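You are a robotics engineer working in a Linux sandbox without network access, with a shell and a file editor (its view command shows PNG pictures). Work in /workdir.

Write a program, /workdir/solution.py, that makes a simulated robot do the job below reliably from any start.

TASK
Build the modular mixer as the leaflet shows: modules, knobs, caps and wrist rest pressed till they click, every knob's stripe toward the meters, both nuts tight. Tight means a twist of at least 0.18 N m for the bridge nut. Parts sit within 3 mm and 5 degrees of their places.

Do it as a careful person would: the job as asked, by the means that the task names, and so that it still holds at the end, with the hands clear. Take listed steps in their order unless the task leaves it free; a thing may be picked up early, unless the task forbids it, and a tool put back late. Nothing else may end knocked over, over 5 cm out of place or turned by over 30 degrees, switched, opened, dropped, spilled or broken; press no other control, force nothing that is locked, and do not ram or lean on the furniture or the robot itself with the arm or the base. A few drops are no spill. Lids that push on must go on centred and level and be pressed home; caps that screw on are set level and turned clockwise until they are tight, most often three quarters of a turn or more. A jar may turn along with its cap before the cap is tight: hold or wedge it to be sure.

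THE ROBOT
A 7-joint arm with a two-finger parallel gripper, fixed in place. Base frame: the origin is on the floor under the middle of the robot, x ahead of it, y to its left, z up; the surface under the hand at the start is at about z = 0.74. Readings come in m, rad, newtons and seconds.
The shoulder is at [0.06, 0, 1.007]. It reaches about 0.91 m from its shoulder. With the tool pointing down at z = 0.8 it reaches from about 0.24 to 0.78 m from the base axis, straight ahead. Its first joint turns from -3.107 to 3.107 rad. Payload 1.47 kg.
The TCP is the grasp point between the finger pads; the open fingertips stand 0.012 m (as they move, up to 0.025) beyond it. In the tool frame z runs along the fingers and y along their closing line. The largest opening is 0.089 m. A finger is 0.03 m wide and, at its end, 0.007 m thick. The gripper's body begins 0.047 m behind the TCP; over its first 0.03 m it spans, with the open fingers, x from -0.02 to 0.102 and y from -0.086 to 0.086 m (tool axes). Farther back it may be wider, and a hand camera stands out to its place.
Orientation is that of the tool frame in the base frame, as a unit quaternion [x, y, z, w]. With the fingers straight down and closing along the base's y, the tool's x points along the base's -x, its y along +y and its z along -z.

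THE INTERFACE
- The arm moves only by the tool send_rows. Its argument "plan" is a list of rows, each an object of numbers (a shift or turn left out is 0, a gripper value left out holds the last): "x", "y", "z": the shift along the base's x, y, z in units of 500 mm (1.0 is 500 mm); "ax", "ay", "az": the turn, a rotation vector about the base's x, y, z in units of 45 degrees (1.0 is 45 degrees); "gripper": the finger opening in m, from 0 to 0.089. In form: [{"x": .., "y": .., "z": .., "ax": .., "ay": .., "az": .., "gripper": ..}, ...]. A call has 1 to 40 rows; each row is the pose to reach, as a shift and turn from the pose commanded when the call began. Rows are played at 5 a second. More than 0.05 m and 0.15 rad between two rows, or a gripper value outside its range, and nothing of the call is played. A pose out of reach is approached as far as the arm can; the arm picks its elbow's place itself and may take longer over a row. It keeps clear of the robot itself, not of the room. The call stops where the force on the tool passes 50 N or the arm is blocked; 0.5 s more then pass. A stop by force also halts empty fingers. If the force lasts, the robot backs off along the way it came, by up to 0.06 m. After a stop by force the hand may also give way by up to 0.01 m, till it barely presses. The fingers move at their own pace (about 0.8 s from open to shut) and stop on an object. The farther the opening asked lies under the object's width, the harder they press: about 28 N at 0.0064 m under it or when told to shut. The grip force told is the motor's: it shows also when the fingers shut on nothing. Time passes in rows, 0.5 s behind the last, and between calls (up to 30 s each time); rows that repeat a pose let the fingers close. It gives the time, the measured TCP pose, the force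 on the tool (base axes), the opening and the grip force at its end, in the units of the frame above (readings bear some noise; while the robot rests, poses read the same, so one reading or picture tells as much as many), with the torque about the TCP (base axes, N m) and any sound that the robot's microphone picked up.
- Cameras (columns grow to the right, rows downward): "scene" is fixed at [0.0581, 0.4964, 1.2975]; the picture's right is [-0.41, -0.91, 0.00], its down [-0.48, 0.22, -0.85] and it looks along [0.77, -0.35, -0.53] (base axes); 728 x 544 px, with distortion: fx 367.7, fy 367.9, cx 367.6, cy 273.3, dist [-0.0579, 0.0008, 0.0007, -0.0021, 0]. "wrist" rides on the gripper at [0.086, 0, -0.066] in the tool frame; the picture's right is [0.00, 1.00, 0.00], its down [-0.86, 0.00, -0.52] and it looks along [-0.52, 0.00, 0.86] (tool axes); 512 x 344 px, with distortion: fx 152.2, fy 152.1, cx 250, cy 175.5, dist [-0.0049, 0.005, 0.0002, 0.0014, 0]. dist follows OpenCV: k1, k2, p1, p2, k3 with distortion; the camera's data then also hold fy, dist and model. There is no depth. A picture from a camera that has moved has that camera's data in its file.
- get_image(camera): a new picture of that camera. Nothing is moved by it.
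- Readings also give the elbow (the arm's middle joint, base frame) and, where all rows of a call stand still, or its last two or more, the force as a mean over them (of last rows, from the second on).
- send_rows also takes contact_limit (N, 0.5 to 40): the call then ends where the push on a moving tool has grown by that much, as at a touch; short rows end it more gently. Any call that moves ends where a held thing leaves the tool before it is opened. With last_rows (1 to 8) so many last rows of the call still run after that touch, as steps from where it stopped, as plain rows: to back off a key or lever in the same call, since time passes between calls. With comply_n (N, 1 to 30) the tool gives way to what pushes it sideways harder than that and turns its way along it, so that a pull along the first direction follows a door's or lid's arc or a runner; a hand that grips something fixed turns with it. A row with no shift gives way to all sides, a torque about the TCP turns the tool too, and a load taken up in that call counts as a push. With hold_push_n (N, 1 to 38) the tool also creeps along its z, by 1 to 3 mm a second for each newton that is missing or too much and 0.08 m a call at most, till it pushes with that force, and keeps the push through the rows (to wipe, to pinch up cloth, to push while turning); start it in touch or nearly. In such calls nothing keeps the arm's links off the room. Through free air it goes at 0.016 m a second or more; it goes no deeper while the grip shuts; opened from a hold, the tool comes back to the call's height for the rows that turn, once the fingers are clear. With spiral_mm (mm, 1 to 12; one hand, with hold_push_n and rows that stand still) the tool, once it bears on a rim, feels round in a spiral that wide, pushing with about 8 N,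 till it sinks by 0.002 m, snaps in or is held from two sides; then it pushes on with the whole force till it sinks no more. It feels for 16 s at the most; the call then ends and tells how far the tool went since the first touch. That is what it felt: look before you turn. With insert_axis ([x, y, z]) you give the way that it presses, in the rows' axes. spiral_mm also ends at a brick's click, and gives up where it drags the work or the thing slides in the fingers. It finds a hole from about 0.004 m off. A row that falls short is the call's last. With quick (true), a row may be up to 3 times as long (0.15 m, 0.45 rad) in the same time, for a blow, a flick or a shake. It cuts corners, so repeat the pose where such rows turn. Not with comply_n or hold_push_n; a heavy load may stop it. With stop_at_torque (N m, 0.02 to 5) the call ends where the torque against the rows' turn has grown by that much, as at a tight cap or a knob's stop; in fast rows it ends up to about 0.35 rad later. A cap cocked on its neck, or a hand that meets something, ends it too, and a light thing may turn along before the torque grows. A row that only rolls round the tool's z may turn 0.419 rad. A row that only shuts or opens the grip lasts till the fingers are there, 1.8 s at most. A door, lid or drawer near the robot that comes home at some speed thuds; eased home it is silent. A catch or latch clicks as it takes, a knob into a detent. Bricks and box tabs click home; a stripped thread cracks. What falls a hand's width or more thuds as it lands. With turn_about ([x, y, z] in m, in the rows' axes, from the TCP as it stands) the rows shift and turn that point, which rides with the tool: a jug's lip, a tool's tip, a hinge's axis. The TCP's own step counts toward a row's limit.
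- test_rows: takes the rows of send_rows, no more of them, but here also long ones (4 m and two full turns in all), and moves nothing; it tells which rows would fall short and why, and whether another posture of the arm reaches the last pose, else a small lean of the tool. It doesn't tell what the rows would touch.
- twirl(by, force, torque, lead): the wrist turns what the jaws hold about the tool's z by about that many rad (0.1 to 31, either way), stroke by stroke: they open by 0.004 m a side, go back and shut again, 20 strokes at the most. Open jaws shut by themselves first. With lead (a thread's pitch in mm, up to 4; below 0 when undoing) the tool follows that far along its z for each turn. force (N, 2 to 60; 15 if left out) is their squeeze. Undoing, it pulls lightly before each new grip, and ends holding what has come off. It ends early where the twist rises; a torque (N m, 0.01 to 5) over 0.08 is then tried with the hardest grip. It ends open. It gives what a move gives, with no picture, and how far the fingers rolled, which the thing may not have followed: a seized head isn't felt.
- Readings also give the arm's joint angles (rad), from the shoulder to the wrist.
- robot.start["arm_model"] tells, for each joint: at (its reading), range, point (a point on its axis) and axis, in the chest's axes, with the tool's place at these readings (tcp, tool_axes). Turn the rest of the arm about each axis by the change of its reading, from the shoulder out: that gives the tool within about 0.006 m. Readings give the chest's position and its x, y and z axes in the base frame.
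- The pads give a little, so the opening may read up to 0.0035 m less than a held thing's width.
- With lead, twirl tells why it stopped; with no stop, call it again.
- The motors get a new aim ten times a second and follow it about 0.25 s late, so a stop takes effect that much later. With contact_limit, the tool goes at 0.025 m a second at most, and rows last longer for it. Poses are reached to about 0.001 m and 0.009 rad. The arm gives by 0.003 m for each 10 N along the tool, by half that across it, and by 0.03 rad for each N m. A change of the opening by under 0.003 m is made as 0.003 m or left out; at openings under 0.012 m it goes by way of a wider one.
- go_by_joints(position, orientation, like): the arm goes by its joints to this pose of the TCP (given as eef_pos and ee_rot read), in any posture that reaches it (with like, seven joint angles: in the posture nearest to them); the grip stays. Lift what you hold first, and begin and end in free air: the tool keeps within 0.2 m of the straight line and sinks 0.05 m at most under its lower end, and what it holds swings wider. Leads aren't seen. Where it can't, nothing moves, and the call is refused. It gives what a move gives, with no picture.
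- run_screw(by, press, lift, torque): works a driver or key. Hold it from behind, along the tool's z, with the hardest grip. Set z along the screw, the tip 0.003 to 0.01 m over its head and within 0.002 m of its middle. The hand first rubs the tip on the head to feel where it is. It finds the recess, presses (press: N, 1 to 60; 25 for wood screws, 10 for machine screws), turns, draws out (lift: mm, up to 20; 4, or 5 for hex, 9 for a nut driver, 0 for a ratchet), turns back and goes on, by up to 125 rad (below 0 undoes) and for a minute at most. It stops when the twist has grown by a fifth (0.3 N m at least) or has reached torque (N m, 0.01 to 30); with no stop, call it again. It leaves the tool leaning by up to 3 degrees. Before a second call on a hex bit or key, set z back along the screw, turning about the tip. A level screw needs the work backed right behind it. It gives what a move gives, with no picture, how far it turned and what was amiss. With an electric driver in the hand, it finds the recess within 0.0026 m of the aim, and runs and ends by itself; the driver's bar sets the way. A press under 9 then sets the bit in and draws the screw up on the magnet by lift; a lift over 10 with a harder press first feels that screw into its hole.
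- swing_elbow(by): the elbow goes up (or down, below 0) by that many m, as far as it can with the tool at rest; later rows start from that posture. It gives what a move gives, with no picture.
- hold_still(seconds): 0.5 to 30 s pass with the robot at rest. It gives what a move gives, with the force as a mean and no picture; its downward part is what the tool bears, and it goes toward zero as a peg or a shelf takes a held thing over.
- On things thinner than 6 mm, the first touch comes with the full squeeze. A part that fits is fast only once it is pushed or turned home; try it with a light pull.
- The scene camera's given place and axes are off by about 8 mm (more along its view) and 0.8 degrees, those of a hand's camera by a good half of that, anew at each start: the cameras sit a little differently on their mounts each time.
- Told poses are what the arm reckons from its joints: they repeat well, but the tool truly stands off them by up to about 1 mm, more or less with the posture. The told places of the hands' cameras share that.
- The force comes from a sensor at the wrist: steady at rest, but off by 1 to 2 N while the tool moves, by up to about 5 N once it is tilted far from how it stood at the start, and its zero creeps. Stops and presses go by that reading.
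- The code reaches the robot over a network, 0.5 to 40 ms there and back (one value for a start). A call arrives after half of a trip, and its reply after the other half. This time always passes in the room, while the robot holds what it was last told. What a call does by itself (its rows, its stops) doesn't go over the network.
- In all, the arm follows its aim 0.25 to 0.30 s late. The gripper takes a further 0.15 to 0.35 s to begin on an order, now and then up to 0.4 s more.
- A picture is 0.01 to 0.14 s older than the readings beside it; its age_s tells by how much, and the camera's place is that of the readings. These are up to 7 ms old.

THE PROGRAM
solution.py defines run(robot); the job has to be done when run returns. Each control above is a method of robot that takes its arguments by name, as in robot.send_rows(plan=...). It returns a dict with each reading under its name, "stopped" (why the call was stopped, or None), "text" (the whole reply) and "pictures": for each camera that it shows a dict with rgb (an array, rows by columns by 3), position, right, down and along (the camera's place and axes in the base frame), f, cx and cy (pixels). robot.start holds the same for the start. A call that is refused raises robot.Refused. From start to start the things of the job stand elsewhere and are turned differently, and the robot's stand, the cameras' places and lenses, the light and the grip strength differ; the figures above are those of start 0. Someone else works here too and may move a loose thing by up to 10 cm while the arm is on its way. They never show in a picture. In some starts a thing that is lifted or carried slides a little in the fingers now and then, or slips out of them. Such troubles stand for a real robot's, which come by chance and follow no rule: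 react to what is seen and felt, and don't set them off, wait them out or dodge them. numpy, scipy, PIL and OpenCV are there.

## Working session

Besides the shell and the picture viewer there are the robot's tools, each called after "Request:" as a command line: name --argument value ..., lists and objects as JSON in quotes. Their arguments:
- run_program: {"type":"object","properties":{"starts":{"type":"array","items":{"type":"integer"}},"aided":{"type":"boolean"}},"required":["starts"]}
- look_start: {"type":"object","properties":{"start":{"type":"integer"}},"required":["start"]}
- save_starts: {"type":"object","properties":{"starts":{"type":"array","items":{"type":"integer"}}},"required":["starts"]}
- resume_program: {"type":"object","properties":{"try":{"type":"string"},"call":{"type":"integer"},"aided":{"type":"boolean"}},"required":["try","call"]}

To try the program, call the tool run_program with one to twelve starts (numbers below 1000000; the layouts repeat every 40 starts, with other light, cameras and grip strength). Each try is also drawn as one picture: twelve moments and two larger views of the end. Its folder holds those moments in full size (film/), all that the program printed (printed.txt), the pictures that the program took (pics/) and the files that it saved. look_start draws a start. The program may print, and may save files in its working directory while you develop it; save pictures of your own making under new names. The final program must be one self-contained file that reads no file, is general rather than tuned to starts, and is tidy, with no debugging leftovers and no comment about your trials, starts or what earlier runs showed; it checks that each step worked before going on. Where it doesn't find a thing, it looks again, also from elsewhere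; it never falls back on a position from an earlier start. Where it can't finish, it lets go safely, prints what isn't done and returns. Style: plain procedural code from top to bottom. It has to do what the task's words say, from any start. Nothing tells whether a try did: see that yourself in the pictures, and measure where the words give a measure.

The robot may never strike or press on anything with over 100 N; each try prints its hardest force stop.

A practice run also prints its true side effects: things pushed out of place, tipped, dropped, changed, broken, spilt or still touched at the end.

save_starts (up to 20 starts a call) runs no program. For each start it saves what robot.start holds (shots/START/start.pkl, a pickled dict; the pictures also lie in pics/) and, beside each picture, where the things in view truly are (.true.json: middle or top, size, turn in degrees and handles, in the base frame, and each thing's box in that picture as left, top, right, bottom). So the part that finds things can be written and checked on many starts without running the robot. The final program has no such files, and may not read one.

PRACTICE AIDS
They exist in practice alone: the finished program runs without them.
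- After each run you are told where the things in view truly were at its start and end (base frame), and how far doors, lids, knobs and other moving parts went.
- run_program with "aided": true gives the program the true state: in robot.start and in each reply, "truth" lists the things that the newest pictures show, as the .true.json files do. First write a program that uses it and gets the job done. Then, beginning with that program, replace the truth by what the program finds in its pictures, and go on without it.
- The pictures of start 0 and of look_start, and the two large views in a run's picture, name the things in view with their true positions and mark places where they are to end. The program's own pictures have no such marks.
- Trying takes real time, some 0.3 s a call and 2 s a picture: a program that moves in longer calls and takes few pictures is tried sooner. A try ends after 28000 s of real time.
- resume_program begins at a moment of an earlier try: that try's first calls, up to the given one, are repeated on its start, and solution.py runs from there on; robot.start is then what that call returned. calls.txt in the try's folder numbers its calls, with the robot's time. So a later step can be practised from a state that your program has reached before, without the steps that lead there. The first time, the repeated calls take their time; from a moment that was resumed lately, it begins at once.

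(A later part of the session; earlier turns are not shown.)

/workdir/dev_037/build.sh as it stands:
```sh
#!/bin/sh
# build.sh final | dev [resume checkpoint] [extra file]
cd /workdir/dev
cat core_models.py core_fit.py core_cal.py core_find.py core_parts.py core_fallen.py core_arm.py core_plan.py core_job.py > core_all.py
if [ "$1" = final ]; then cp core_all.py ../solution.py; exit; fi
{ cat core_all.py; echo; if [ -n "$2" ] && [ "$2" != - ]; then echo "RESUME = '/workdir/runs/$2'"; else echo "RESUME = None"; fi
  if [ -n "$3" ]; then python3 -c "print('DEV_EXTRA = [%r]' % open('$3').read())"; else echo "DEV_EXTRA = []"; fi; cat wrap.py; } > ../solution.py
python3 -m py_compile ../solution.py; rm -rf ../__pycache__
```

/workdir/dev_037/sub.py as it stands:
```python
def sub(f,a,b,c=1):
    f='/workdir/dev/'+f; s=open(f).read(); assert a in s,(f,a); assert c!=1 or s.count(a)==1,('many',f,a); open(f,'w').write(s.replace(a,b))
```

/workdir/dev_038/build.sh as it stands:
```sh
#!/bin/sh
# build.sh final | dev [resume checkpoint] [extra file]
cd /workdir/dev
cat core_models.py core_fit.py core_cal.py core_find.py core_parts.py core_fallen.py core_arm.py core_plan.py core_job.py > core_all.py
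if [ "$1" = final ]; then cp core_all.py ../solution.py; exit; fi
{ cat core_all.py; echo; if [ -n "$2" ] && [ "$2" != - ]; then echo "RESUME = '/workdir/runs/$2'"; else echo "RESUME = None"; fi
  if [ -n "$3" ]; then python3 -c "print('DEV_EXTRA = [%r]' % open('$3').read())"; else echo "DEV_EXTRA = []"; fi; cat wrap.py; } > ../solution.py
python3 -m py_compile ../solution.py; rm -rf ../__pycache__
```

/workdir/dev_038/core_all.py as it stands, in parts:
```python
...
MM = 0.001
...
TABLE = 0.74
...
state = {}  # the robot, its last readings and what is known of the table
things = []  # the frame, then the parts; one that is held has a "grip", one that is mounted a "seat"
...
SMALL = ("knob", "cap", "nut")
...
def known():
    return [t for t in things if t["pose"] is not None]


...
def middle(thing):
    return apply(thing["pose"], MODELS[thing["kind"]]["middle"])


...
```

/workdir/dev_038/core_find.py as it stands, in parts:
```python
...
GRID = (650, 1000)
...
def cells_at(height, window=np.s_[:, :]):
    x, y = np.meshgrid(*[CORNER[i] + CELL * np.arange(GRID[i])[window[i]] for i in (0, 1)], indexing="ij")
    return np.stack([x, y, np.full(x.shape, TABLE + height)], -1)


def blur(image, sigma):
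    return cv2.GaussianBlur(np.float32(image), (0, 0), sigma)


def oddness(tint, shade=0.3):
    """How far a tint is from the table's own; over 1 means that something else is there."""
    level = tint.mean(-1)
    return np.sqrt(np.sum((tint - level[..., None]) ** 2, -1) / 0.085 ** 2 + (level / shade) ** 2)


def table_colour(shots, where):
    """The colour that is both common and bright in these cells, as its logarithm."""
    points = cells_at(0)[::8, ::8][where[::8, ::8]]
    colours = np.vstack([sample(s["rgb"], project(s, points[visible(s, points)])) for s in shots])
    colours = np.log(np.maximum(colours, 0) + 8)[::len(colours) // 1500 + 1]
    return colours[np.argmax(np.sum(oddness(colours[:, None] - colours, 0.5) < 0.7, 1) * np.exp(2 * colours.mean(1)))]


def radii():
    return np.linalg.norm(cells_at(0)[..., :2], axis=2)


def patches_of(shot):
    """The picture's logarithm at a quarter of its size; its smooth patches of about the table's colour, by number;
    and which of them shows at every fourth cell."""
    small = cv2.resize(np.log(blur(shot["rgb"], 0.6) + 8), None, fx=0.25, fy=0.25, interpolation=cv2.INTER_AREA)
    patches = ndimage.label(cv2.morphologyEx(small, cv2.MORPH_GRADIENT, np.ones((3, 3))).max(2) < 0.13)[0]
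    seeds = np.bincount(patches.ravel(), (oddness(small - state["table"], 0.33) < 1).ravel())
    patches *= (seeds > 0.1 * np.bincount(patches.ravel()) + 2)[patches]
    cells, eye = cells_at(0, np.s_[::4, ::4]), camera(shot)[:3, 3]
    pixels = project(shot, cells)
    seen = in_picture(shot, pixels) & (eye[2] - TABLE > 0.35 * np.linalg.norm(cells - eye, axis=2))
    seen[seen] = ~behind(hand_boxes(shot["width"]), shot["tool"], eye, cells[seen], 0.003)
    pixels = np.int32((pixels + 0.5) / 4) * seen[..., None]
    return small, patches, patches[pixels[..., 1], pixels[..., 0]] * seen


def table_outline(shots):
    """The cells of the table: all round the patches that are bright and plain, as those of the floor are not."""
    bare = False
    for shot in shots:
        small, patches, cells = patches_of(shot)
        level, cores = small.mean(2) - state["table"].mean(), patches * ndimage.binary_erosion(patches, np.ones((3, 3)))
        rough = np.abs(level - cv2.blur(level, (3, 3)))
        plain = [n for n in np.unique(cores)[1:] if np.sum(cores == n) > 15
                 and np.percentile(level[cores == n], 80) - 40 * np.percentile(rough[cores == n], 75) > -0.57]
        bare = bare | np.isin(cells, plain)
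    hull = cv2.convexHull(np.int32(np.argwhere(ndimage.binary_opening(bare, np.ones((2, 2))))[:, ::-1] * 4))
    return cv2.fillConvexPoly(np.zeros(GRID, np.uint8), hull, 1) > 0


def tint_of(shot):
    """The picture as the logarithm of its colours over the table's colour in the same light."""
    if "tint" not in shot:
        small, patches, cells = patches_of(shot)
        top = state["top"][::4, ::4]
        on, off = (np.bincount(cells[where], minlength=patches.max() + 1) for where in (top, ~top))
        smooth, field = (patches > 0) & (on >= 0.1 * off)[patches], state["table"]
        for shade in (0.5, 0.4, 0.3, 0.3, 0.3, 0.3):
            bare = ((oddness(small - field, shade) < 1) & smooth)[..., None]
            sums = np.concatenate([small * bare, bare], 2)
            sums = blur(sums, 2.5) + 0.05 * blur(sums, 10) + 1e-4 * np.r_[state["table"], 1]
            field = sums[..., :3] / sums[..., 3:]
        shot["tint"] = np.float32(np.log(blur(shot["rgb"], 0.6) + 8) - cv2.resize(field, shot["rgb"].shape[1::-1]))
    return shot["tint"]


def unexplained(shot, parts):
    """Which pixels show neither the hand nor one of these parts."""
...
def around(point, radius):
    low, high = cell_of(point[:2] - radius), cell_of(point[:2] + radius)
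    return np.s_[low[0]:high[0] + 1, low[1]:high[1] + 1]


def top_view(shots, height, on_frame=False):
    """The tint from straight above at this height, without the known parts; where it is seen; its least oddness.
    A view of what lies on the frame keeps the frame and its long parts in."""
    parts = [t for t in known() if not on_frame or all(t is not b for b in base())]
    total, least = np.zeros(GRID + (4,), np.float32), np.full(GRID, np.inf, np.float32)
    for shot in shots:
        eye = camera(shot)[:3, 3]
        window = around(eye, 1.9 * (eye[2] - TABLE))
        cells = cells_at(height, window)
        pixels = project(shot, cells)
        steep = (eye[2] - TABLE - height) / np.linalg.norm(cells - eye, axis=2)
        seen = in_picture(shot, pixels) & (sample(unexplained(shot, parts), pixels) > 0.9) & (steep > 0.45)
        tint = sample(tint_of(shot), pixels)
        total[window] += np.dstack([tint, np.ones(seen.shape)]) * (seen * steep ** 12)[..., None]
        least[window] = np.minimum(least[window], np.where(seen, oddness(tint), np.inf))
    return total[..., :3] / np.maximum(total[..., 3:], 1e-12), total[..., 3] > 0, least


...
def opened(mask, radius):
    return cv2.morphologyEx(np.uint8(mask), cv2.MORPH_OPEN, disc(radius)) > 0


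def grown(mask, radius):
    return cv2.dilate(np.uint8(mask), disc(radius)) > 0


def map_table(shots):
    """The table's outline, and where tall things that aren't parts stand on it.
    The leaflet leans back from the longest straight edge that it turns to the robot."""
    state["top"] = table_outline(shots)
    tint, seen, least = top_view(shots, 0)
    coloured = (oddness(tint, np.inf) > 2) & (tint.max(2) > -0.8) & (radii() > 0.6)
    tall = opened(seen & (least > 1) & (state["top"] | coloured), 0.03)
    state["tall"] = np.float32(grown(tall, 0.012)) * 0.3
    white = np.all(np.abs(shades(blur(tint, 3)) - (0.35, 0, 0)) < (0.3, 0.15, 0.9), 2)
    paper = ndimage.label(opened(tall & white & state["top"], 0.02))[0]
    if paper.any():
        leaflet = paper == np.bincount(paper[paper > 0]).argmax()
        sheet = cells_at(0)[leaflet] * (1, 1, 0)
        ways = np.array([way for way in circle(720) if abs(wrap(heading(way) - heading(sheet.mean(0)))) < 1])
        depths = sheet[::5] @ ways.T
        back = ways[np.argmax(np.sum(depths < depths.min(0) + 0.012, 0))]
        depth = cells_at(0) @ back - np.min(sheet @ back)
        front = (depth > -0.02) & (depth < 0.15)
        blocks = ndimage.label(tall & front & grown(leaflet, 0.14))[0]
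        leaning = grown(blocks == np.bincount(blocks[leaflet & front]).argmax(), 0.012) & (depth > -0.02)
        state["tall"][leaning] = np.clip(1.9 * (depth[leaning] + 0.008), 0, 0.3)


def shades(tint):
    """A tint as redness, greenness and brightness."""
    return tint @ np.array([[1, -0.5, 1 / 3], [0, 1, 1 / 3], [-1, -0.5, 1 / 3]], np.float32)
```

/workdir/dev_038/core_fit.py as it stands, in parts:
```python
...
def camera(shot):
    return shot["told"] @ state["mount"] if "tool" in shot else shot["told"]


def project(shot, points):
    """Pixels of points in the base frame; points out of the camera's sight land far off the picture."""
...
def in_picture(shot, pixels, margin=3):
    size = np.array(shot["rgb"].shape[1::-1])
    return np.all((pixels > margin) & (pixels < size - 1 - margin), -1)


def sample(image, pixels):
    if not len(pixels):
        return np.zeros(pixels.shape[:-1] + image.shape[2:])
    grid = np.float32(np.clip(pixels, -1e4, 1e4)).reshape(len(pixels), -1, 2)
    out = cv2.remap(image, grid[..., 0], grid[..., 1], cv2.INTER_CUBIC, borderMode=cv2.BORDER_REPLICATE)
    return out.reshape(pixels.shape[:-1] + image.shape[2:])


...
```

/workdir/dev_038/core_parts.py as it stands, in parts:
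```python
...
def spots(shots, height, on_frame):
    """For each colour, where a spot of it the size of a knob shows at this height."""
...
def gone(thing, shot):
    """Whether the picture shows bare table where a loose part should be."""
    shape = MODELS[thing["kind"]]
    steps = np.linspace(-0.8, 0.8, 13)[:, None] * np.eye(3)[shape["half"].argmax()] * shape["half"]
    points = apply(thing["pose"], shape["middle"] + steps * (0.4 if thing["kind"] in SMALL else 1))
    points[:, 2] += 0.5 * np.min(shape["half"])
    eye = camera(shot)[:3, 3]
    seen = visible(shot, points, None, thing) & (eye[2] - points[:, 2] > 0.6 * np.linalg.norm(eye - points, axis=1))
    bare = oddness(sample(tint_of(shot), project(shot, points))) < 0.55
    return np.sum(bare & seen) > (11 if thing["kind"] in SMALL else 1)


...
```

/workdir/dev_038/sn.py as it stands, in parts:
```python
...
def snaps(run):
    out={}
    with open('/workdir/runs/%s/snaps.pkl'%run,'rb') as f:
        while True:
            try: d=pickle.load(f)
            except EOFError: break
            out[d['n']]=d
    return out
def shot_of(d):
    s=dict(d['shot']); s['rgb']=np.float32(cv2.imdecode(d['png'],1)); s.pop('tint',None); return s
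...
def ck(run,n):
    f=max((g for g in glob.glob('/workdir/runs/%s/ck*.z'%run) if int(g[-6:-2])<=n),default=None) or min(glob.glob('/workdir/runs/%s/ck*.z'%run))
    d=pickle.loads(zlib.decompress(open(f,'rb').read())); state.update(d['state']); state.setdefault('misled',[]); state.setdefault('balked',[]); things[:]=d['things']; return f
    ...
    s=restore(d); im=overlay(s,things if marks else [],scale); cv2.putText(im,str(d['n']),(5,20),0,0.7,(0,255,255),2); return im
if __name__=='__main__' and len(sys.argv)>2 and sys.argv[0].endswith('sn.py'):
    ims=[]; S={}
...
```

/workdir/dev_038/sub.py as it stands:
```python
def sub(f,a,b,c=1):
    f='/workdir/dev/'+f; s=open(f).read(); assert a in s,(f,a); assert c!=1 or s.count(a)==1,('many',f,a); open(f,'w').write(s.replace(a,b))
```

View /workdir/v/t.png

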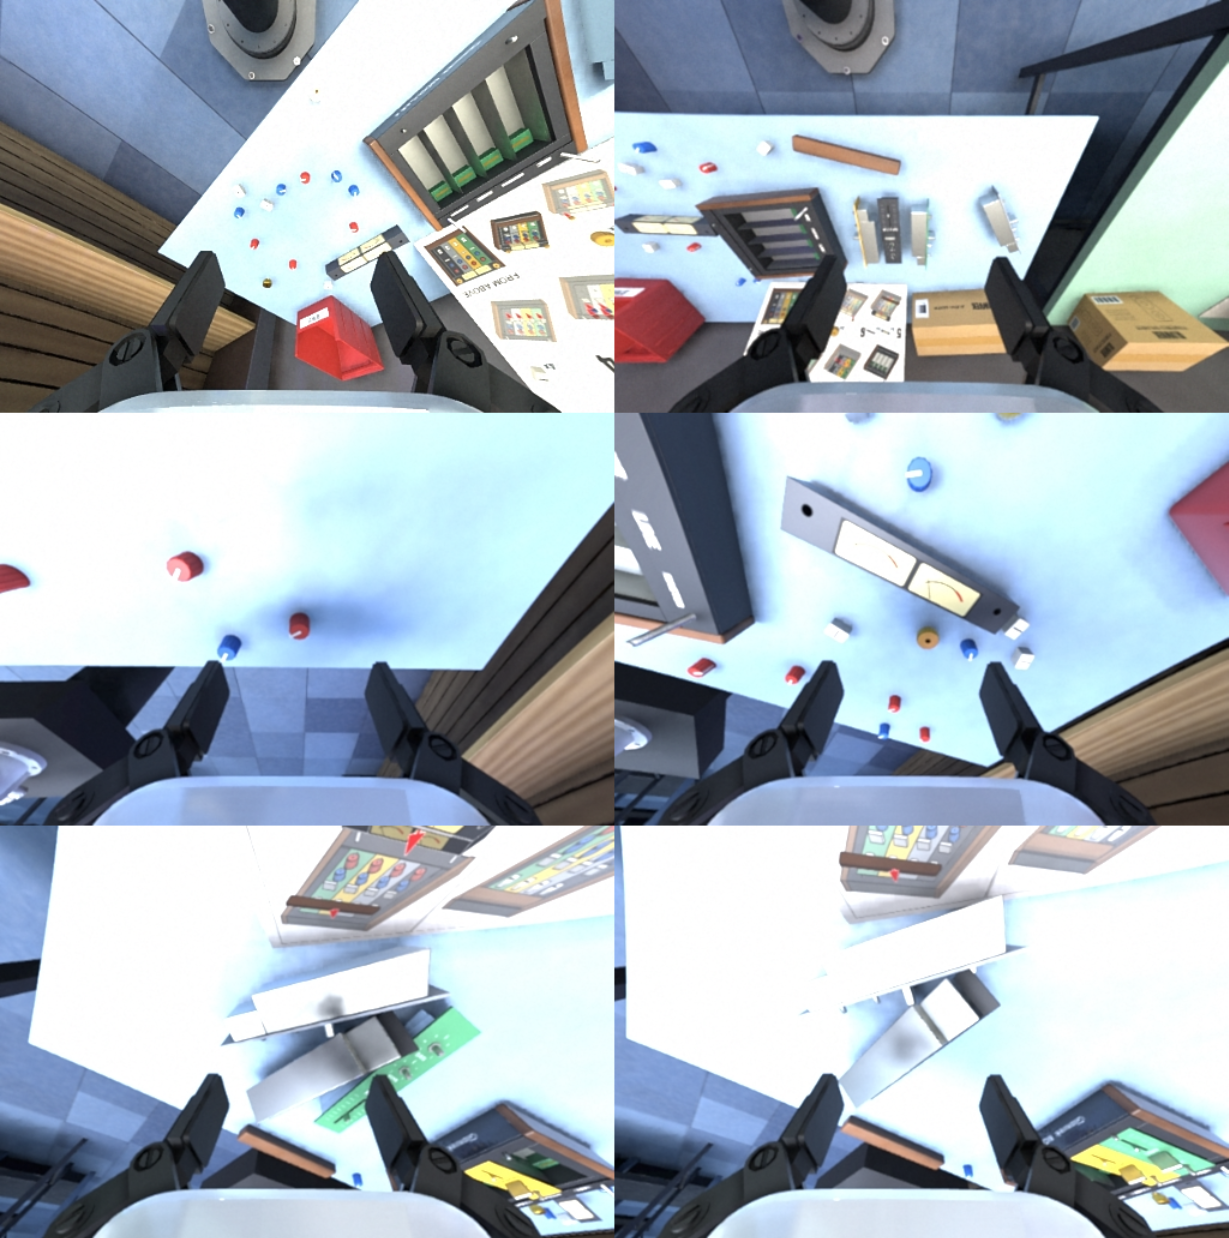

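```bash
cd /workdir; export OMP_NUM_THREADS=1; cat > dev/o4.py <<'EOF'
exec(open('/workdir/dev/sn.py').read())
run=sys.argv[1]; S=snaps(run); f=ck(run,0); n0=int(f[-6:-2])
shots=[shot_of(S[n]) for n in sorted(S) if n<=int(sys.argv[2])]
for t in things:
    if t['kind'] in SMALL: t['pose']=None
st=[]
for shot in shots:
    eye = camera(shot)[:3, 3]; cells = cells_at(0.008); pixels = project(shot, cells)
    steep = (eye[2] - TABLE ) / np.linalg.norm(cells - eye, axis=2)
    seen = in_picture(shot, pixels) & (sample(unexplained(shot, known()), pixels) > 0.9) & (steep > 0.45)
    c=sample(blur(shot['rgb'],0.6),pixels); c[~seen]=np.nan; st.append(np.float16(c))
st=np.float32(st)
def show(a): return np.ascontiguousarray(a[180:560,130:850][::-1,::-1])
import warnings; warnings.simplefilter('ignore')
a=np.nanmin(st[...,0],0); b=np.nanmax(np.log(st[...,2]+8)-np.log(st[...,0]+8),0); c=np.nanmedian(np.log(st[...,2]+8)-np.log(st[...,0]+8),0)
ims=[cv2.applyColorMap(np.uint8(np.clip(np.nan_to_num(x),0,1)*255),cv2.COLORMAP_JET) for x in ((a-155)/100,(b+0.1)/0.4,(c+0.1)/0.4)]
cv2.imwrite('/workdir/v/t.png',cv2.resize(np.vstack([show(i) for i in ims]),None,fx=1.2,fy=1.2))
EOF
python3 dev/o4.py 038_start323 34; cat dev/core_plan.py | sed -n 1,110p
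```

```text
# ---------------------------------------------------------------- room to move

GAP = 0.006
HAND_SKINS = {}


def hand_skin(opening):
    """Points on the fingers, the gripper's body, its camera and the wrist, in the tool frame."""
    key = int(round(opening / MM))
    if key not in HAND_SKINS:
        body = [(-0.025, 0.106, -0.05, 0.05, -0.1, -0.044), (-0.044, 0.044, -0.06, 0.06, -0.16, -0.06),
                (-0.055, 0.055, -0.055, 0.055, -0.31, -0.16)]
        HAND_SKINS[key] = np.vstack([skin(hand_boxes(key * MM)[1:], 0.005), skin(body, 0.011)])
    return HAND_SKINS[key]


def lift_for(tool, points, relief):
    """How far the hand, as these points, and the wrist's joint would have to rise to be above the relief."""
    joint = tool[:3, 3] - 0.247 * tool[:3, 2] - 0.076 * wrist(tool[:3, 3], tool[:3, 2])[1]
    return rise(np.vstack([apply(tool, points), joint + 0.055 * (np.array(circle(8) + [0 * UP]) - UP)]), relief).max()


def fits(tool, opening, relief):
    return reachable(tool, 0.009) and lift_for(tool, hand_skin(opening), relief) < -0.0015


def ground(spare=0.0, without=None):
    """The relief of the parts, widened by so much, and of the tall things; a frame that isn't found may be anywhere."""
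    least = 0.095 if things[0]["pose"] is None else 0.0
    return np.maximum(cv2.dilate(heights(without), disc(spare)), np.maximum(state["tall"], least))


def travel(target, opening=None):
    """Up, across and down onto the target. A held part is kept low, just clear of what it passes."""
    part, start = held(), state["aim"]
    points = hand_skin(state["width"] if opening is None else opening)
    if part:
        points = np.vstack([points, apply(part["grip"], MODELS[part["kind"]]["skin"])])
    relief, spare, step = (ground(0.01), 0.012, 0.02) if part else (ground(0.016), 0.025, 0.04)
    ways = []
    for radius in (1.0, 0.62, 0.5, 0.4):
        stops = [polar(t) for t in (start, start, target, target)]
        stops[1][1], stops[2][1] = min(stops[1][1], radius), min(stops[2][1], radius)
        way = [start] + [p for a, b in zip(stops, stops[1:]) if np.any(a != b) for p in sweep(a, b)[1:]]
        level = np.array([p[2, 3] for p in way])
        needed = level + spare + np.array([lift_for(p, points, relief) for p in way])
        needed = ndimage.maximum_filter1d(needed if part else np.maximum(needed, level), 5, mode="nearest")
        needed[[0, -1]] = np.maximum(needed, level)[[0, -1]]
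        apart = np.abs(np.subtract.outer(np.arange(len(way)), np.arange(len(way))))
        way = [shifted(p, UP * up) for p, up in zip(way, np.max(needed - 0.018 * apart, 1) - level)]
        ways.append((max(p[2, 3] for p in way) + 0.001 * len(way) + 0.1 * sum(not reachable(p) for p in way), way))
    way = min(ways, key=lambda w: w[0])[1]
    rows = straight(start, way[0], step) + way + way[-1:] + straight(way[-1], target, step)
    stopped = play(rows + [target], opening)
    if stopped:
        move(shifted(state["tool"], UP * 0.05), step=0.02)
    return stopped


def withdraw():
    """Take the open hand high over the table; returns its azimuth."""
    azimuth = heading(state["aim"][:3, 3])
    travel(outward(azimuth, 0.45, 1.0, 0.3), WIDE)
    return azimuth


def over(tool, opening, least):
    """The pose straight above this one from which the hand, opened so far, is clear of everything."""
    return shifted(tool, UP * max(least, lift_for(tool, hand_skin(opening), ground(0.004)) + 0.012))


# ---------------------------------------------------------------- how to take a part and where to put it

STEEPEST = np.cos(np.radians(57))

# How far off level, in degrees, each kind may be let go and still settle on the side meant.
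LET_GO_TILTS = {"module": (0, 36), "bridge": (0, 36), "rest": (0, 42),
                "knob": (0, 15, 28), "cap": (0, 15, 28), "nut": (0, 15, 25)}


def underside(place):
    """The part's own axis that points down."""
    down = -place[2, :3]
    return np.sign(down) * (np.abs(down) == np.abs(down).max())


def grips(thing, relief, pitches, shifts=(0,), rolls=(0,), gap=GAP):
    """Ways to pinch a part where it lies, the best first. The hand may be pitched about its closing line, shifted till
    only the fingers' lower corners hold, or rolled off the part's faces.
    "reach" is the hand's pose at the part, "grip" the part's in the hand."""
    place, found, down, roomy = thing["pose"], [], underside(thing["pose"]), ground(0.006, thing)
    level = [pinch for pinch in MODELS[thing["kind"]]["pinches"] if abs(pinch[1] @ down) < 0.1]
    for pinch, way, pitch, shift, roll in product(level, (1, -1), np.radians(pitches), shifts, np.radians(rolls)):
        if shift > 9 + 12 * abs(pitch):
            continue
        centre, axis, width, depths, drawback = pinch
        y, z = way * axis, down * np.cos(pitch) + np.cross(axis, down) * np.sin(pitch)
        square, opening = pose(centre, np.column_stack([np.cross(y, z), y, z])), width + 2 * gap + 0.04 * abs(roll)
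        for depth in depths:
            back = pose((-np.copysign(shift * MM, square[:3, 0] @ down), 0, depth - fingertip(width)))
            reach = square @ pose(turn=(roll, 0, 0)) @ back
            tool = place @ reach
            balks = sum(np.linalg.norm((tool - t)[:3, 2:] * (0.03, 1)) < 0.006 and abs(tool[:, 1] @ t[:, 1]) > 0.97
                        for t in state["balked"])
            if -tool[2, 2] > STEEPEST and balks < 3 and fits(tool, opening, relief):
                cramped = lift_for(tool, hand_skin(opening), roomy) > 0
                cost = (drawback + 0.5 * pitch ** 2 + 70 * (depths[0] - depth) + 0.02 * spin_of(tool) ** 2
                        + 0.04 * shift + 2 * abs(roll) + 0.3 * cramped + 0.7 * balks)
```

View /workdir/v/t.png

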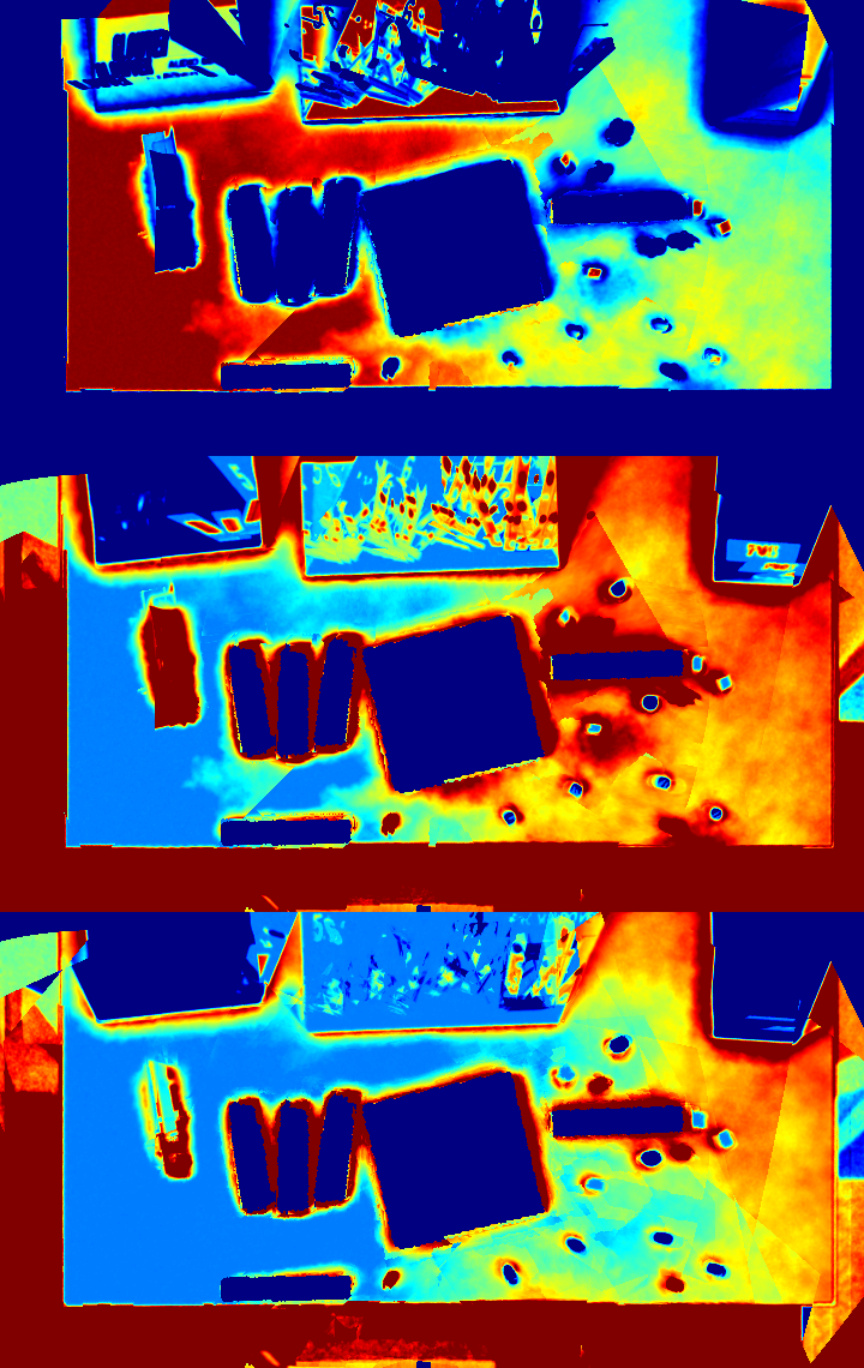

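```bash
cd /workdir/dev; export OMP_NUM_THREADS=1; python3 - <<'EOF'
exec(open('/workdir/dev/sub.py').read())
sub('core_find.py','''def table_colour(shots, where):''','''def clipped(light):
    """How surely the logarithm of a colour stands for more light than the camera can show, from 0 to 1."""
    return np.clip((light - np.log(250)) / 0.04, 0, 1)


def over_table(light, table):
    """The tint of colours, given as logarithms. What the camera has clipped off the table's green and blue is put back
    by the table's hue; a colour that is clipped itself is taken to be as like the table's as it may be."""
    lost = np.maximum(table[..., :1] + (0, 0.18, 0.35) - table, 0) * clipped(table + 0.02)
    tint = light - table - lost
    for c in (1, 2):
        tint[..., c] += clipped(light[..., c]) * np.clip(tint[..., c - 1] - tint[..., c], 0, lost[..., c])
    return np.float32(tint)


def table_colour(shots, where):''')
sub('core_find.py','''(oddness(small - state["table"], 0.33) < 1).ravel())''','''(oddness(over_table(small, state["table"]), 0.33) < 1).ravel())''')
sub('core_find.py','''bare = ((oddness(small - field, shade) < 1) & smooth)[..., None]''','''bare = ((oddness(over_table(small, field), shade) < 1) & smooth)[..., None]''')
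sub('core_find.py','''        shot["tint"] = np.float32(np.log(blur(shot["rgb"], 0.6) + 8) - cv2.resize(field, shot["rgb"].shape[1::-1]))
    return shot["tint"]
''','''        shot["tint"] = over_table(np.log(blur(shot["rgb"], 0.6) + 8), cv2.resize(field, shot["rgb"].shape[1::-1]))
    return shot["tint"]


def oddness_at(shot, pixels):
    """The oddness at these pixels; it is NaN where the table is so bright that a white thing would look the same."""
    odd = oddness(sample(tint_of(shot), pixels))
    return np.where((odd < 1.2) & (sample(shot["rgb"], pixels).min(-1) > 246), np.nan, odd)
''')
sub('core_find.py','''np.full(GRID, np.inf, np.float32)''','''np.full(GRID, np.nan, np.float32)''')
sub('core_find.py','''        least[window] = np.minimum(least[window], np.where(seen, oddness(tint), np.inf))''','''        least[window] = np.fmin(least[window], np.where(seen, oddness_at(shot, pixels), np.nan))''')
sub('core_find.py','''    hull = cv2.convexHull(np.int32(np.argwhere(ndimage.binary_opening(bare, np.ones((2, 2))))[:, ::-1] * 4))
''','''    bare = ndimage.binary_opening(bare, np.ones((2, 2)))
    tables = ndimage.label(ndimage.binary_dilation(bare, iterations=3))[0] * bare
    bare &= np.isin(tables, tables[radii()[::4, ::4] < 0.65])
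    hull = cv2.convexHull(np.int32(np.argwhere(bare)[:, ::-1] * 4))
''')
sub('core_parts.py','''    bare = oddness(sample(tint_of(shot), project(shot, points))) < 0.55''','''    bare = oddness_at(shot, project(shot, points)) < 0.55''')
EOF
cat > o5.py <<'EOF'
exec(open('/workdir/dev/sn.py').read())
import copy
def blown(run,level):
    """first-look shots of a run, brightened till the table's red is at this level (0: as they are)"""
    S=snaps(run); f=ck(run,0); n0=int(f[-6:-2])
    ns=[n for n in sorted(S) if n<=n0]; k=[i for i,n in enumerate(ns) if S[n]['things'][0]['pose'] is not None]
    ns=ns[:k[0]] if k and k[0]>8 else ns
    if run.endswith('323'): ns=[n for n in ns if n<=34]
    g=level/(np.exp(state['table'][0])-8) if level else 1
    shots=[shot_of(S[n]) for n in ns]
    if level:
        for s in shots: s['rgb']=np.float32(np.rint(blur(np.minimum(s['rgb']*g,255),0.4)))
    ref=dict(things=copy.deepcopy(things),tall=state['tall'].copy(),top=state['top'].copy())
    state['table']=table_colour(shots[:2],np.abs(radii()-0.6)<0.2)
    state['table']=table_colour(shots[:-4],table_outline(shots[:-4])&(radii()<0.75))
    return shots,ref
def show(a): return np.ascontiguousarray(a[170:580,110:880][::-1,::-1])
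def panel(shots,ref,name):
    tint,seen,least=top_view(shots,0)
    a=np.uint8(np.clip(150*np.exp(tint),0,255))[...,::-1]*seen[...,None]
    b=np.dstack([np.uint8(state['tall']/0.3*255),np.uint8(state['top']*70+60*(seen&np.isnan(least))),np.uint8(np.nan_to_num(np.clip(least,0,2))*100)])
    for m,c in ((ref['tall']>0.02,(0,255,255)),(state['tall']>0.02,(255,255,255))):
        b[m&~ndimage.binary_erosion(m)]=c
    im=np.hstack([show(a),show(b)]); cv2.putText(im,name,(5,20),0,0.6,(0,255,255),2); return im
if __name__=='__main__' and sys.argv[0].endswith('o5.py'):
    ims=[]
    for a in sys.argv[1:]:
        run,level=a.split(':'); t0=time.time(); shots,ref=blown(run,float(level))
        for t in things:
            if t['kind'] in SMALL or run.endswith('323') and t is things[4]: t['pose']=None
        map_table(shots); ims.append(panel(shots,ref,a)); print(a,(np.exp(state['table'])-8).round(),len(shots),'%.0fs'%(time.time()-t0))
    cv2.imwrite('/workdir/v/t.png',cv2.resize(np.vstack(ims),None,fx=0.85,fy=0.85,interpolation=cv2.INTER_AREA))
EOF
sh build.sh dev; cd ..; python3 dev/o5.py 038_start323:0 038_start316:250 038_start319:275 038_start321:220
```

```text
038_start323:0 [238. 255. 255.] 16 6s
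038_start316:250 [218. 241. 255.] 14 5s
038_start319:275 [237. 255. 255.] 14 5s
038_start321:220 [168. 216. 255.] 16 6s
```

View /workdir/v/t.png

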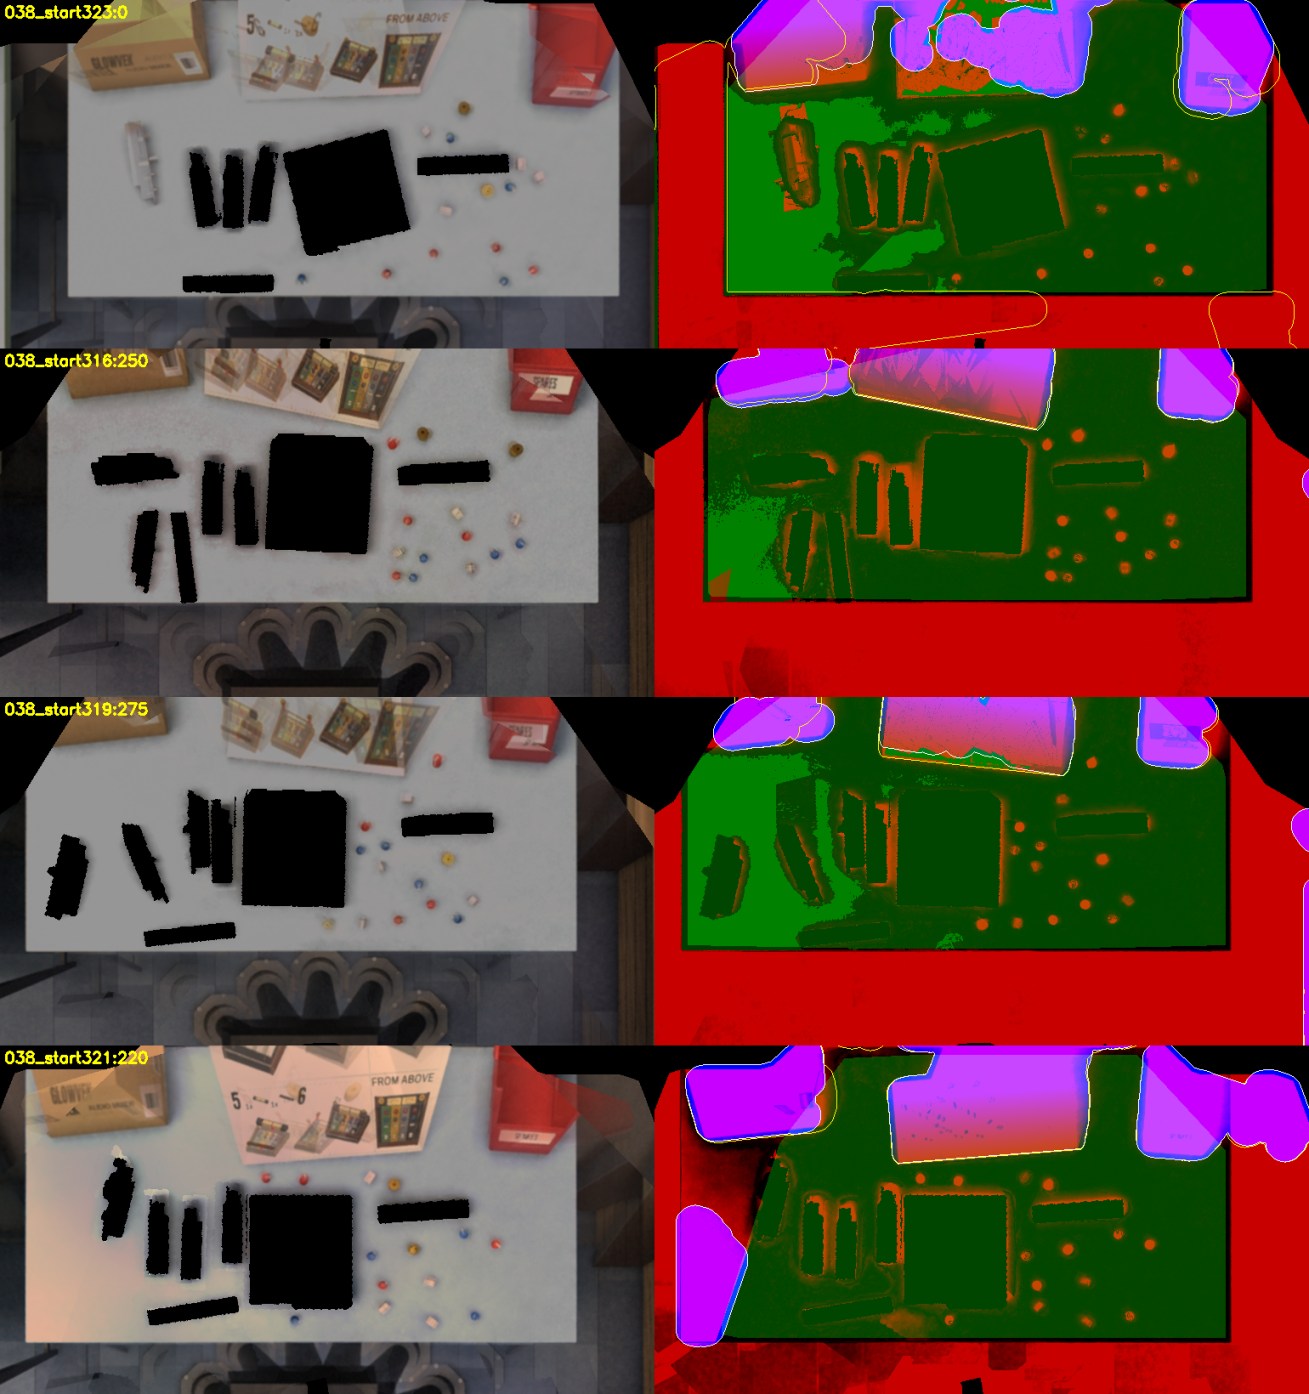

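```bash
cd /workdir/dev; export OMP_NUM_THREADS=1; python3 - <<'EOF'
exec(open('/workdir/dev/sub.py').read())
sub('core_find.py','''def over_table(light, table):
    """The tint of colours, given as logarithms. What the camera has clipped off the table's green and blue is put back
    by the table's hue; a colour that is clipped itself is taken to be as like the table's as it may be."""''','''def over_table(light, table, spare=0.0):
    """The tint of colours, given as logarithms. What the camera has clipped off the table's green and blue is put back
    by the table's hue; a clipped colour gets back as much, and so much more, as far as that makes it like the table."""''')
sub('core_find.py','''0, lost[..., c])
''','''0, lost[..., c] + spare)
''')
sub('core_find.py','''    seeds = np.bincount(patches.ravel(), (oddness(over_table(small, state["table"]), 0.33) < 1).ravel())
    patches *= (seeds > 0.1 * np.bincount(patches.ravel()) + 2)[patches]
''','''    shown = small.min(2) < np.log(246)
    alike = oddness(over_table(small, state["table"], 0.5 * shown), 0.33) < 1
    patches *= (np.bincount(patches.ravel(), (alike - 0.1 * (alike | shown)).ravel()) > 2)[patches]
''')
sub('core_find.py','''over_table(small, field), shade)''','''over_table(small, field, 0.5), shade)''')
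sub('core_find.py','''    tall = opened(seen & (least > 1) & (state["top"] | coloured), 0.03)
''','''    odd = (least > 1) & (state["top"] | coloured)
    odd |= seen & np.isnan(least) & grown(opened(blur(odd, 3) > 0.5, 0.025), 0.03)
    tall = opened(blur(odd, 2) > 0.5, 0.03)
''')
sub('core_find.py','''(0.35, 0, 0)) < (0.3, 0.15, 0.9), 2)''','''(0.3, 0, 0)) < (0.35, 0.15, 0.9), 2)''')
EOF
sh build.sh dev; cd ..; python3 dev/o5.py 038_start323:0 038_start322:290 038_start319:275 038_start321:220
```

```text
038_start323:0 [238. 255. 255.] 16 6s
038_start322:290 [237. 255. 255.] 12 5s
038_start319:275 [237. 255. 255.] 14 6s
038_start321:220 [168. 216. 255.] 16 7s
```

View /workdir/v/t.png

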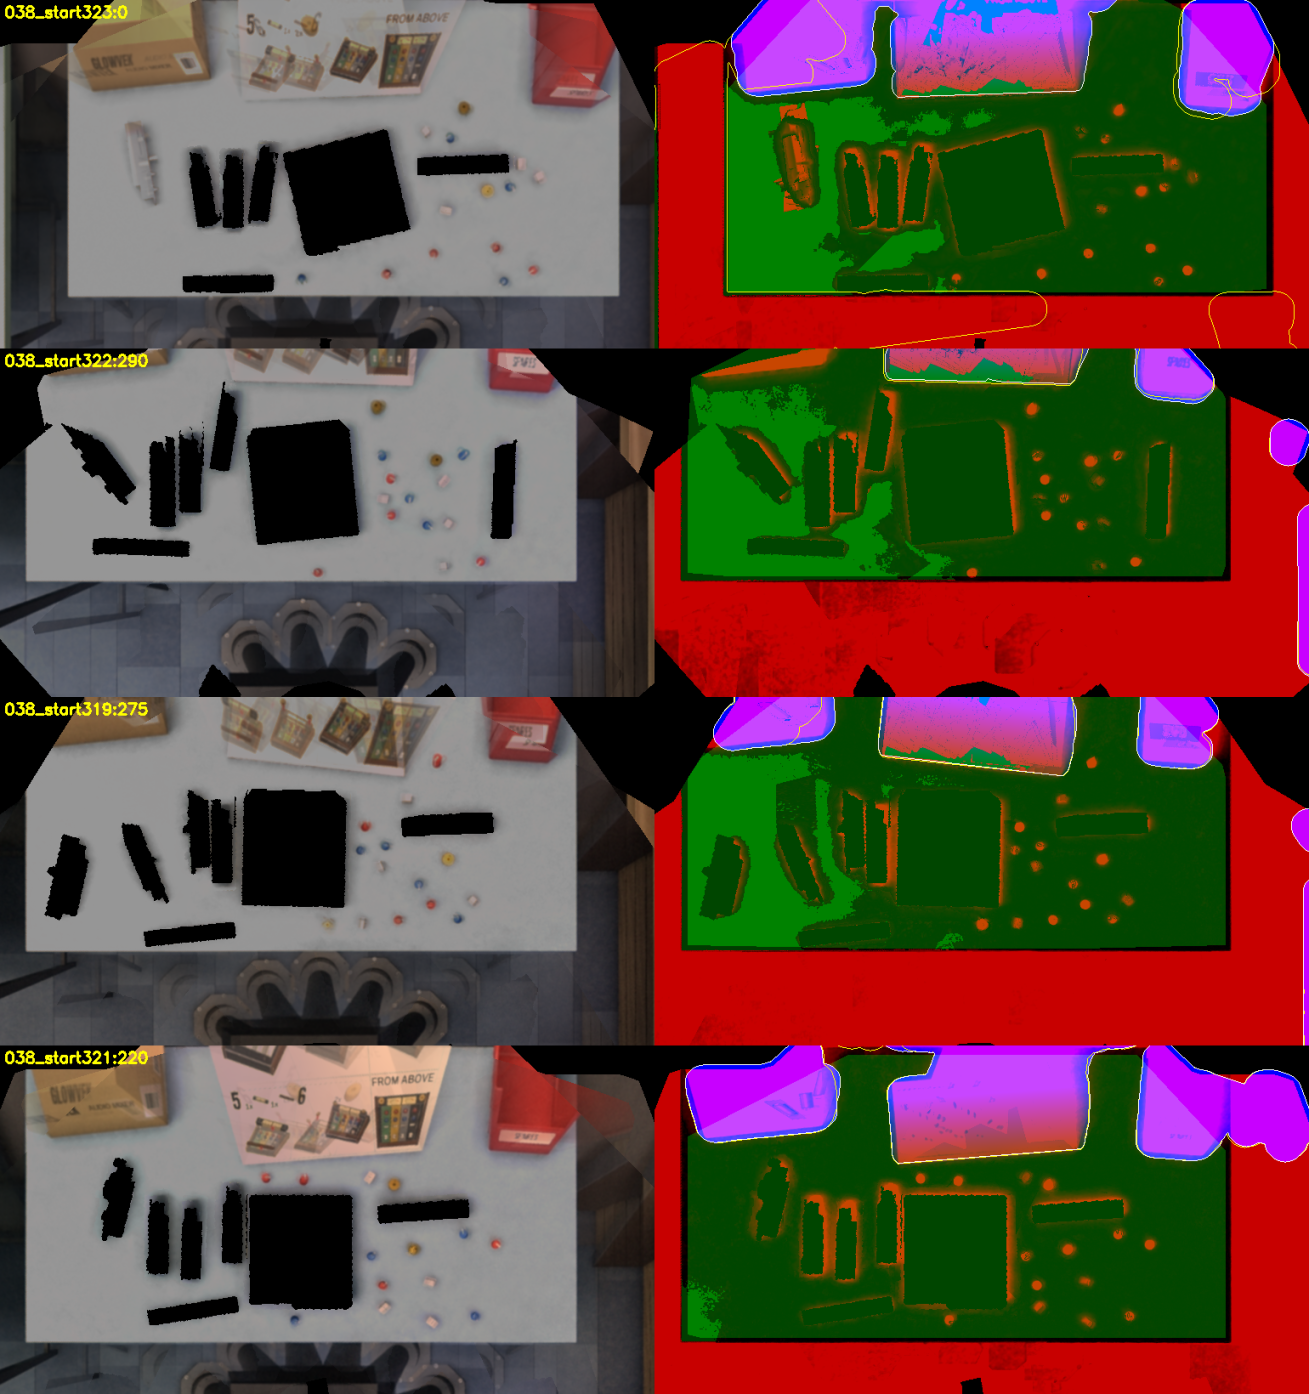

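```bash
cd /workdir; export OMP_NUM_THREADS=1; cat > dev/o6.py <<'EOF'
exec(open('/workdir/dev/o5.py').read())
T323={'red':[(316.6,-150.9),(364,-259.7),(376.4,-405.3),(322,-494)],'white':[(569,-462),(538,-507),(644,-241),(465,-292)],'blue':[(631,-300.7),(297,-426),(518,-439),(305,49)],'gold':[(697,-332),(508,-385)]}
for a in sys.argv[1:]:
    run,level=a.split(':'); shots,ref=blown(run,float(level))
    places={c:[middle(t)[:2] for t in things if t['colour']==c and t['pose'] is not None and t['kind'] in SMALL] for c in T323}
    if run.endswith('323'): places={c:np.array(v)*MM for c,v in T323.items()}
    for t in things:
        if t['kind'] in SMALL: t['pose']=None
    map_table(shots); tint,seen,least=top_view(shots,0.013); sh=shades(blur(tint,1.5)); found=spots(shots,0.013,False)
    print(a,(np.exp(state['table'])-8).round())
    for c,P in places.items():
        d=[min([np.linalg.norm(p-q) for q in found[c]],default=1) for p in P]
        print('  ',c,len(found[c]),'hit',sum(x<0.008 for x in d),'/',len(P),[np.median(sh[around(np.array(p),0.004)].reshape(-1,3),0).astype(float).round(2).tolist() for p in P])
EOF
python3 dev/o6.py 038_start323:0 038_start322:290 038_start319:275 038_start321:220 038_start316:250 038_start316:0 038_start318:0
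```

```text
038_start323:0 [238. 255. 255.]
   red 4 hit 4 / 4 [[0.54, -0.17, -0.3], [0.56, -0.17, -0.32], [0.54, -0.17, -0.32], [0.56, -0.2, -0.25]]
   white 4 hit 1 / 4 [[0.18, -0.07, 0.06], [0.16, -0.07, 0.05], [0.09, -0.04, 0.03], [0.16, -0.04, 0.05]]
   blue 4 hit 4 / 4 [[-0.14, 0.0, -0.29], [-0.13, -0.01, -0.28], [-0.13, 0.01, -0.24], [-0.12, 0.02, -0.33]]
   gold 2 hit 2 / 2 [[1.22, 0.24, -0.91], [0.93, 0.22, -0.3]]
038_start322:290 [237. 255. 255.]
   red 5 hit 4 / 4 [[0.51, -0.16, -0.31], [0.7, -0.27, -0.36], [0.63, -0.24, -0.29], [0.66, -0.3, -0.29]]
   white 8 hit 0 / 4 [[0.05, -0.03, 0.01], [0.13, -0.06, 0.04], [0.12, -0.06, 0.03], [0.17, -0.08, 0.04]]
   blue 7 hit 4 / 4 [[-0.26, 0.03, -0.32], [-0.41, -0.01, -0.36], [-0.29, 0.01, -0.27], [-0.2, 0.0, -0.24]]
   gold 8 hit 2 / 2 [[1.3, 0.29, -0.97], [1.34, 0.29, -0.99]]
038_start319:275 [237. 255. 255.]
   red 5 hit 4 / 4 [[0.67, -0.17, -0.36], [0.83, -0.27, -0.4], [0.71, -0.21, -0.31], [0.93, -0.27, -0.5]]
   white 7 hit 0 / 4 [[0.09, -0.02, 0.0], [0.12, -0.03, 0.02], [0.1, -0.04, 0.02], [0.07, -0.02, 0.0]]
   blue 4 hit 4 / 4 [[-0.22, 0.02, -0.32], [-0.21, 0.0, -0.33], [-0.23, -0.01, -0.33], [-0.21, -0.03, -0.29]]
   gold 3 hit 1 / 2 [[0.44, 0.1, -0.18], [1.12, 0.32, -0.41]]
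038_start321:220 [168. 216. 255.]
   red 4 hit 4 / 4 [[0.94, -0.35, -0.38], [0.85, -0.3, -0.34], [0.8, -0.28, -0.31], [0.97, -0.31, -0.27]]
   white 8 hit 4 / 4 [[0.31, -0.06, 0.11], [0.29, -0.06, 0.1], [0.32, -0.05, 0.11], [0.35, -0.06, 0.13]]
   blue 5 hit 4 / 4 [[-0.34, -0.06, -0.25], [-0.33, -0.05, -0.32], [-0.35, -0.08, -0.27], [-0.39, -0.05, -0.27]]
   gold 2 hit 2 / 2 [[1.32, 0.3, -0.58], [1.36, 0.26, -0.61]]
038_start316:250 [218. 241. 255.]
   red 4 hit 4 / 4 [[1.0, -0.28, -0.45], [0.91, -0.2, -0.37], [1.24, -0.37, -0.59], [0.85, -0.19, -0.37]]
   white 8 hit 4 / 4 [[0.25, 0.0, -0.03], [0.3, 0.04, 0.05], [0.27, -0.01, -0.02], [0.27, 0.02, -0.03]]
   blue 4 hit 4 / 4 [[-0.32, -0.03, -0.33], [-0.33, -0.03, -0.35], [-0.22, -0.02, -0.28], [-0.33, -0.04, -0.39]]
   gold 2 hit 2 / 2 [[1.62, 0.32, -1.28], [1.55, 0.31, -1.27]]
038_start316:0 [140. 157. 187.]
   red 5 hit 4 / 4 [[1.01, -0.32, -0.37], [0.88, -0.27, -0.29], [1.25, -0.41, -0.54], [0.82, -0.26, -0.29]]
   white 8 hit 4 / 4 [[0.33, 0.0, 0.15], [0.34, 0.01, 0.2], [0.35, -0.0, 0.18], [0.31, 0.0, 0.18]]
   blue 4 hit 4 / 4 [[-0.41, -0.07, -0.27], [-0.46, -0.06, -0.26], [-0.35, -0.08, -0.2], [-0.48, -0.07, -0.29]]
   gold 2 hit 2 / 2 [[1.44, 0.25, -1.18], [1.37, 0.25, -1.18]]
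038_start318:0 [176. 212. 255.]
   red 5 hit 4 / 4 [[0.77, -0.23, -0.21], [0.76, -0.23, -0.23], [0.83, -0.26, -0.31], [0.8, -0.25, -0.28]]
   white 8 hit 4 / 4 [[0.32, 0.01, 0.15], [0.32, 0.01, 0.19], [0.31, 0.01, 0.17], [0.37, 0.01, 0.15]]
   blue 4 hit 4 / 4 [[-0.46, -0.04, -0.28], [-0.51, -0.04, -0.3], [-0.43, -0.04, -0.23], [-0.66, -0.03, -0.38]]
   gold 2 hit 2 / 2 [[1.05, 0.25, -0.34], [0.94, 0.24, -0.06]]
```

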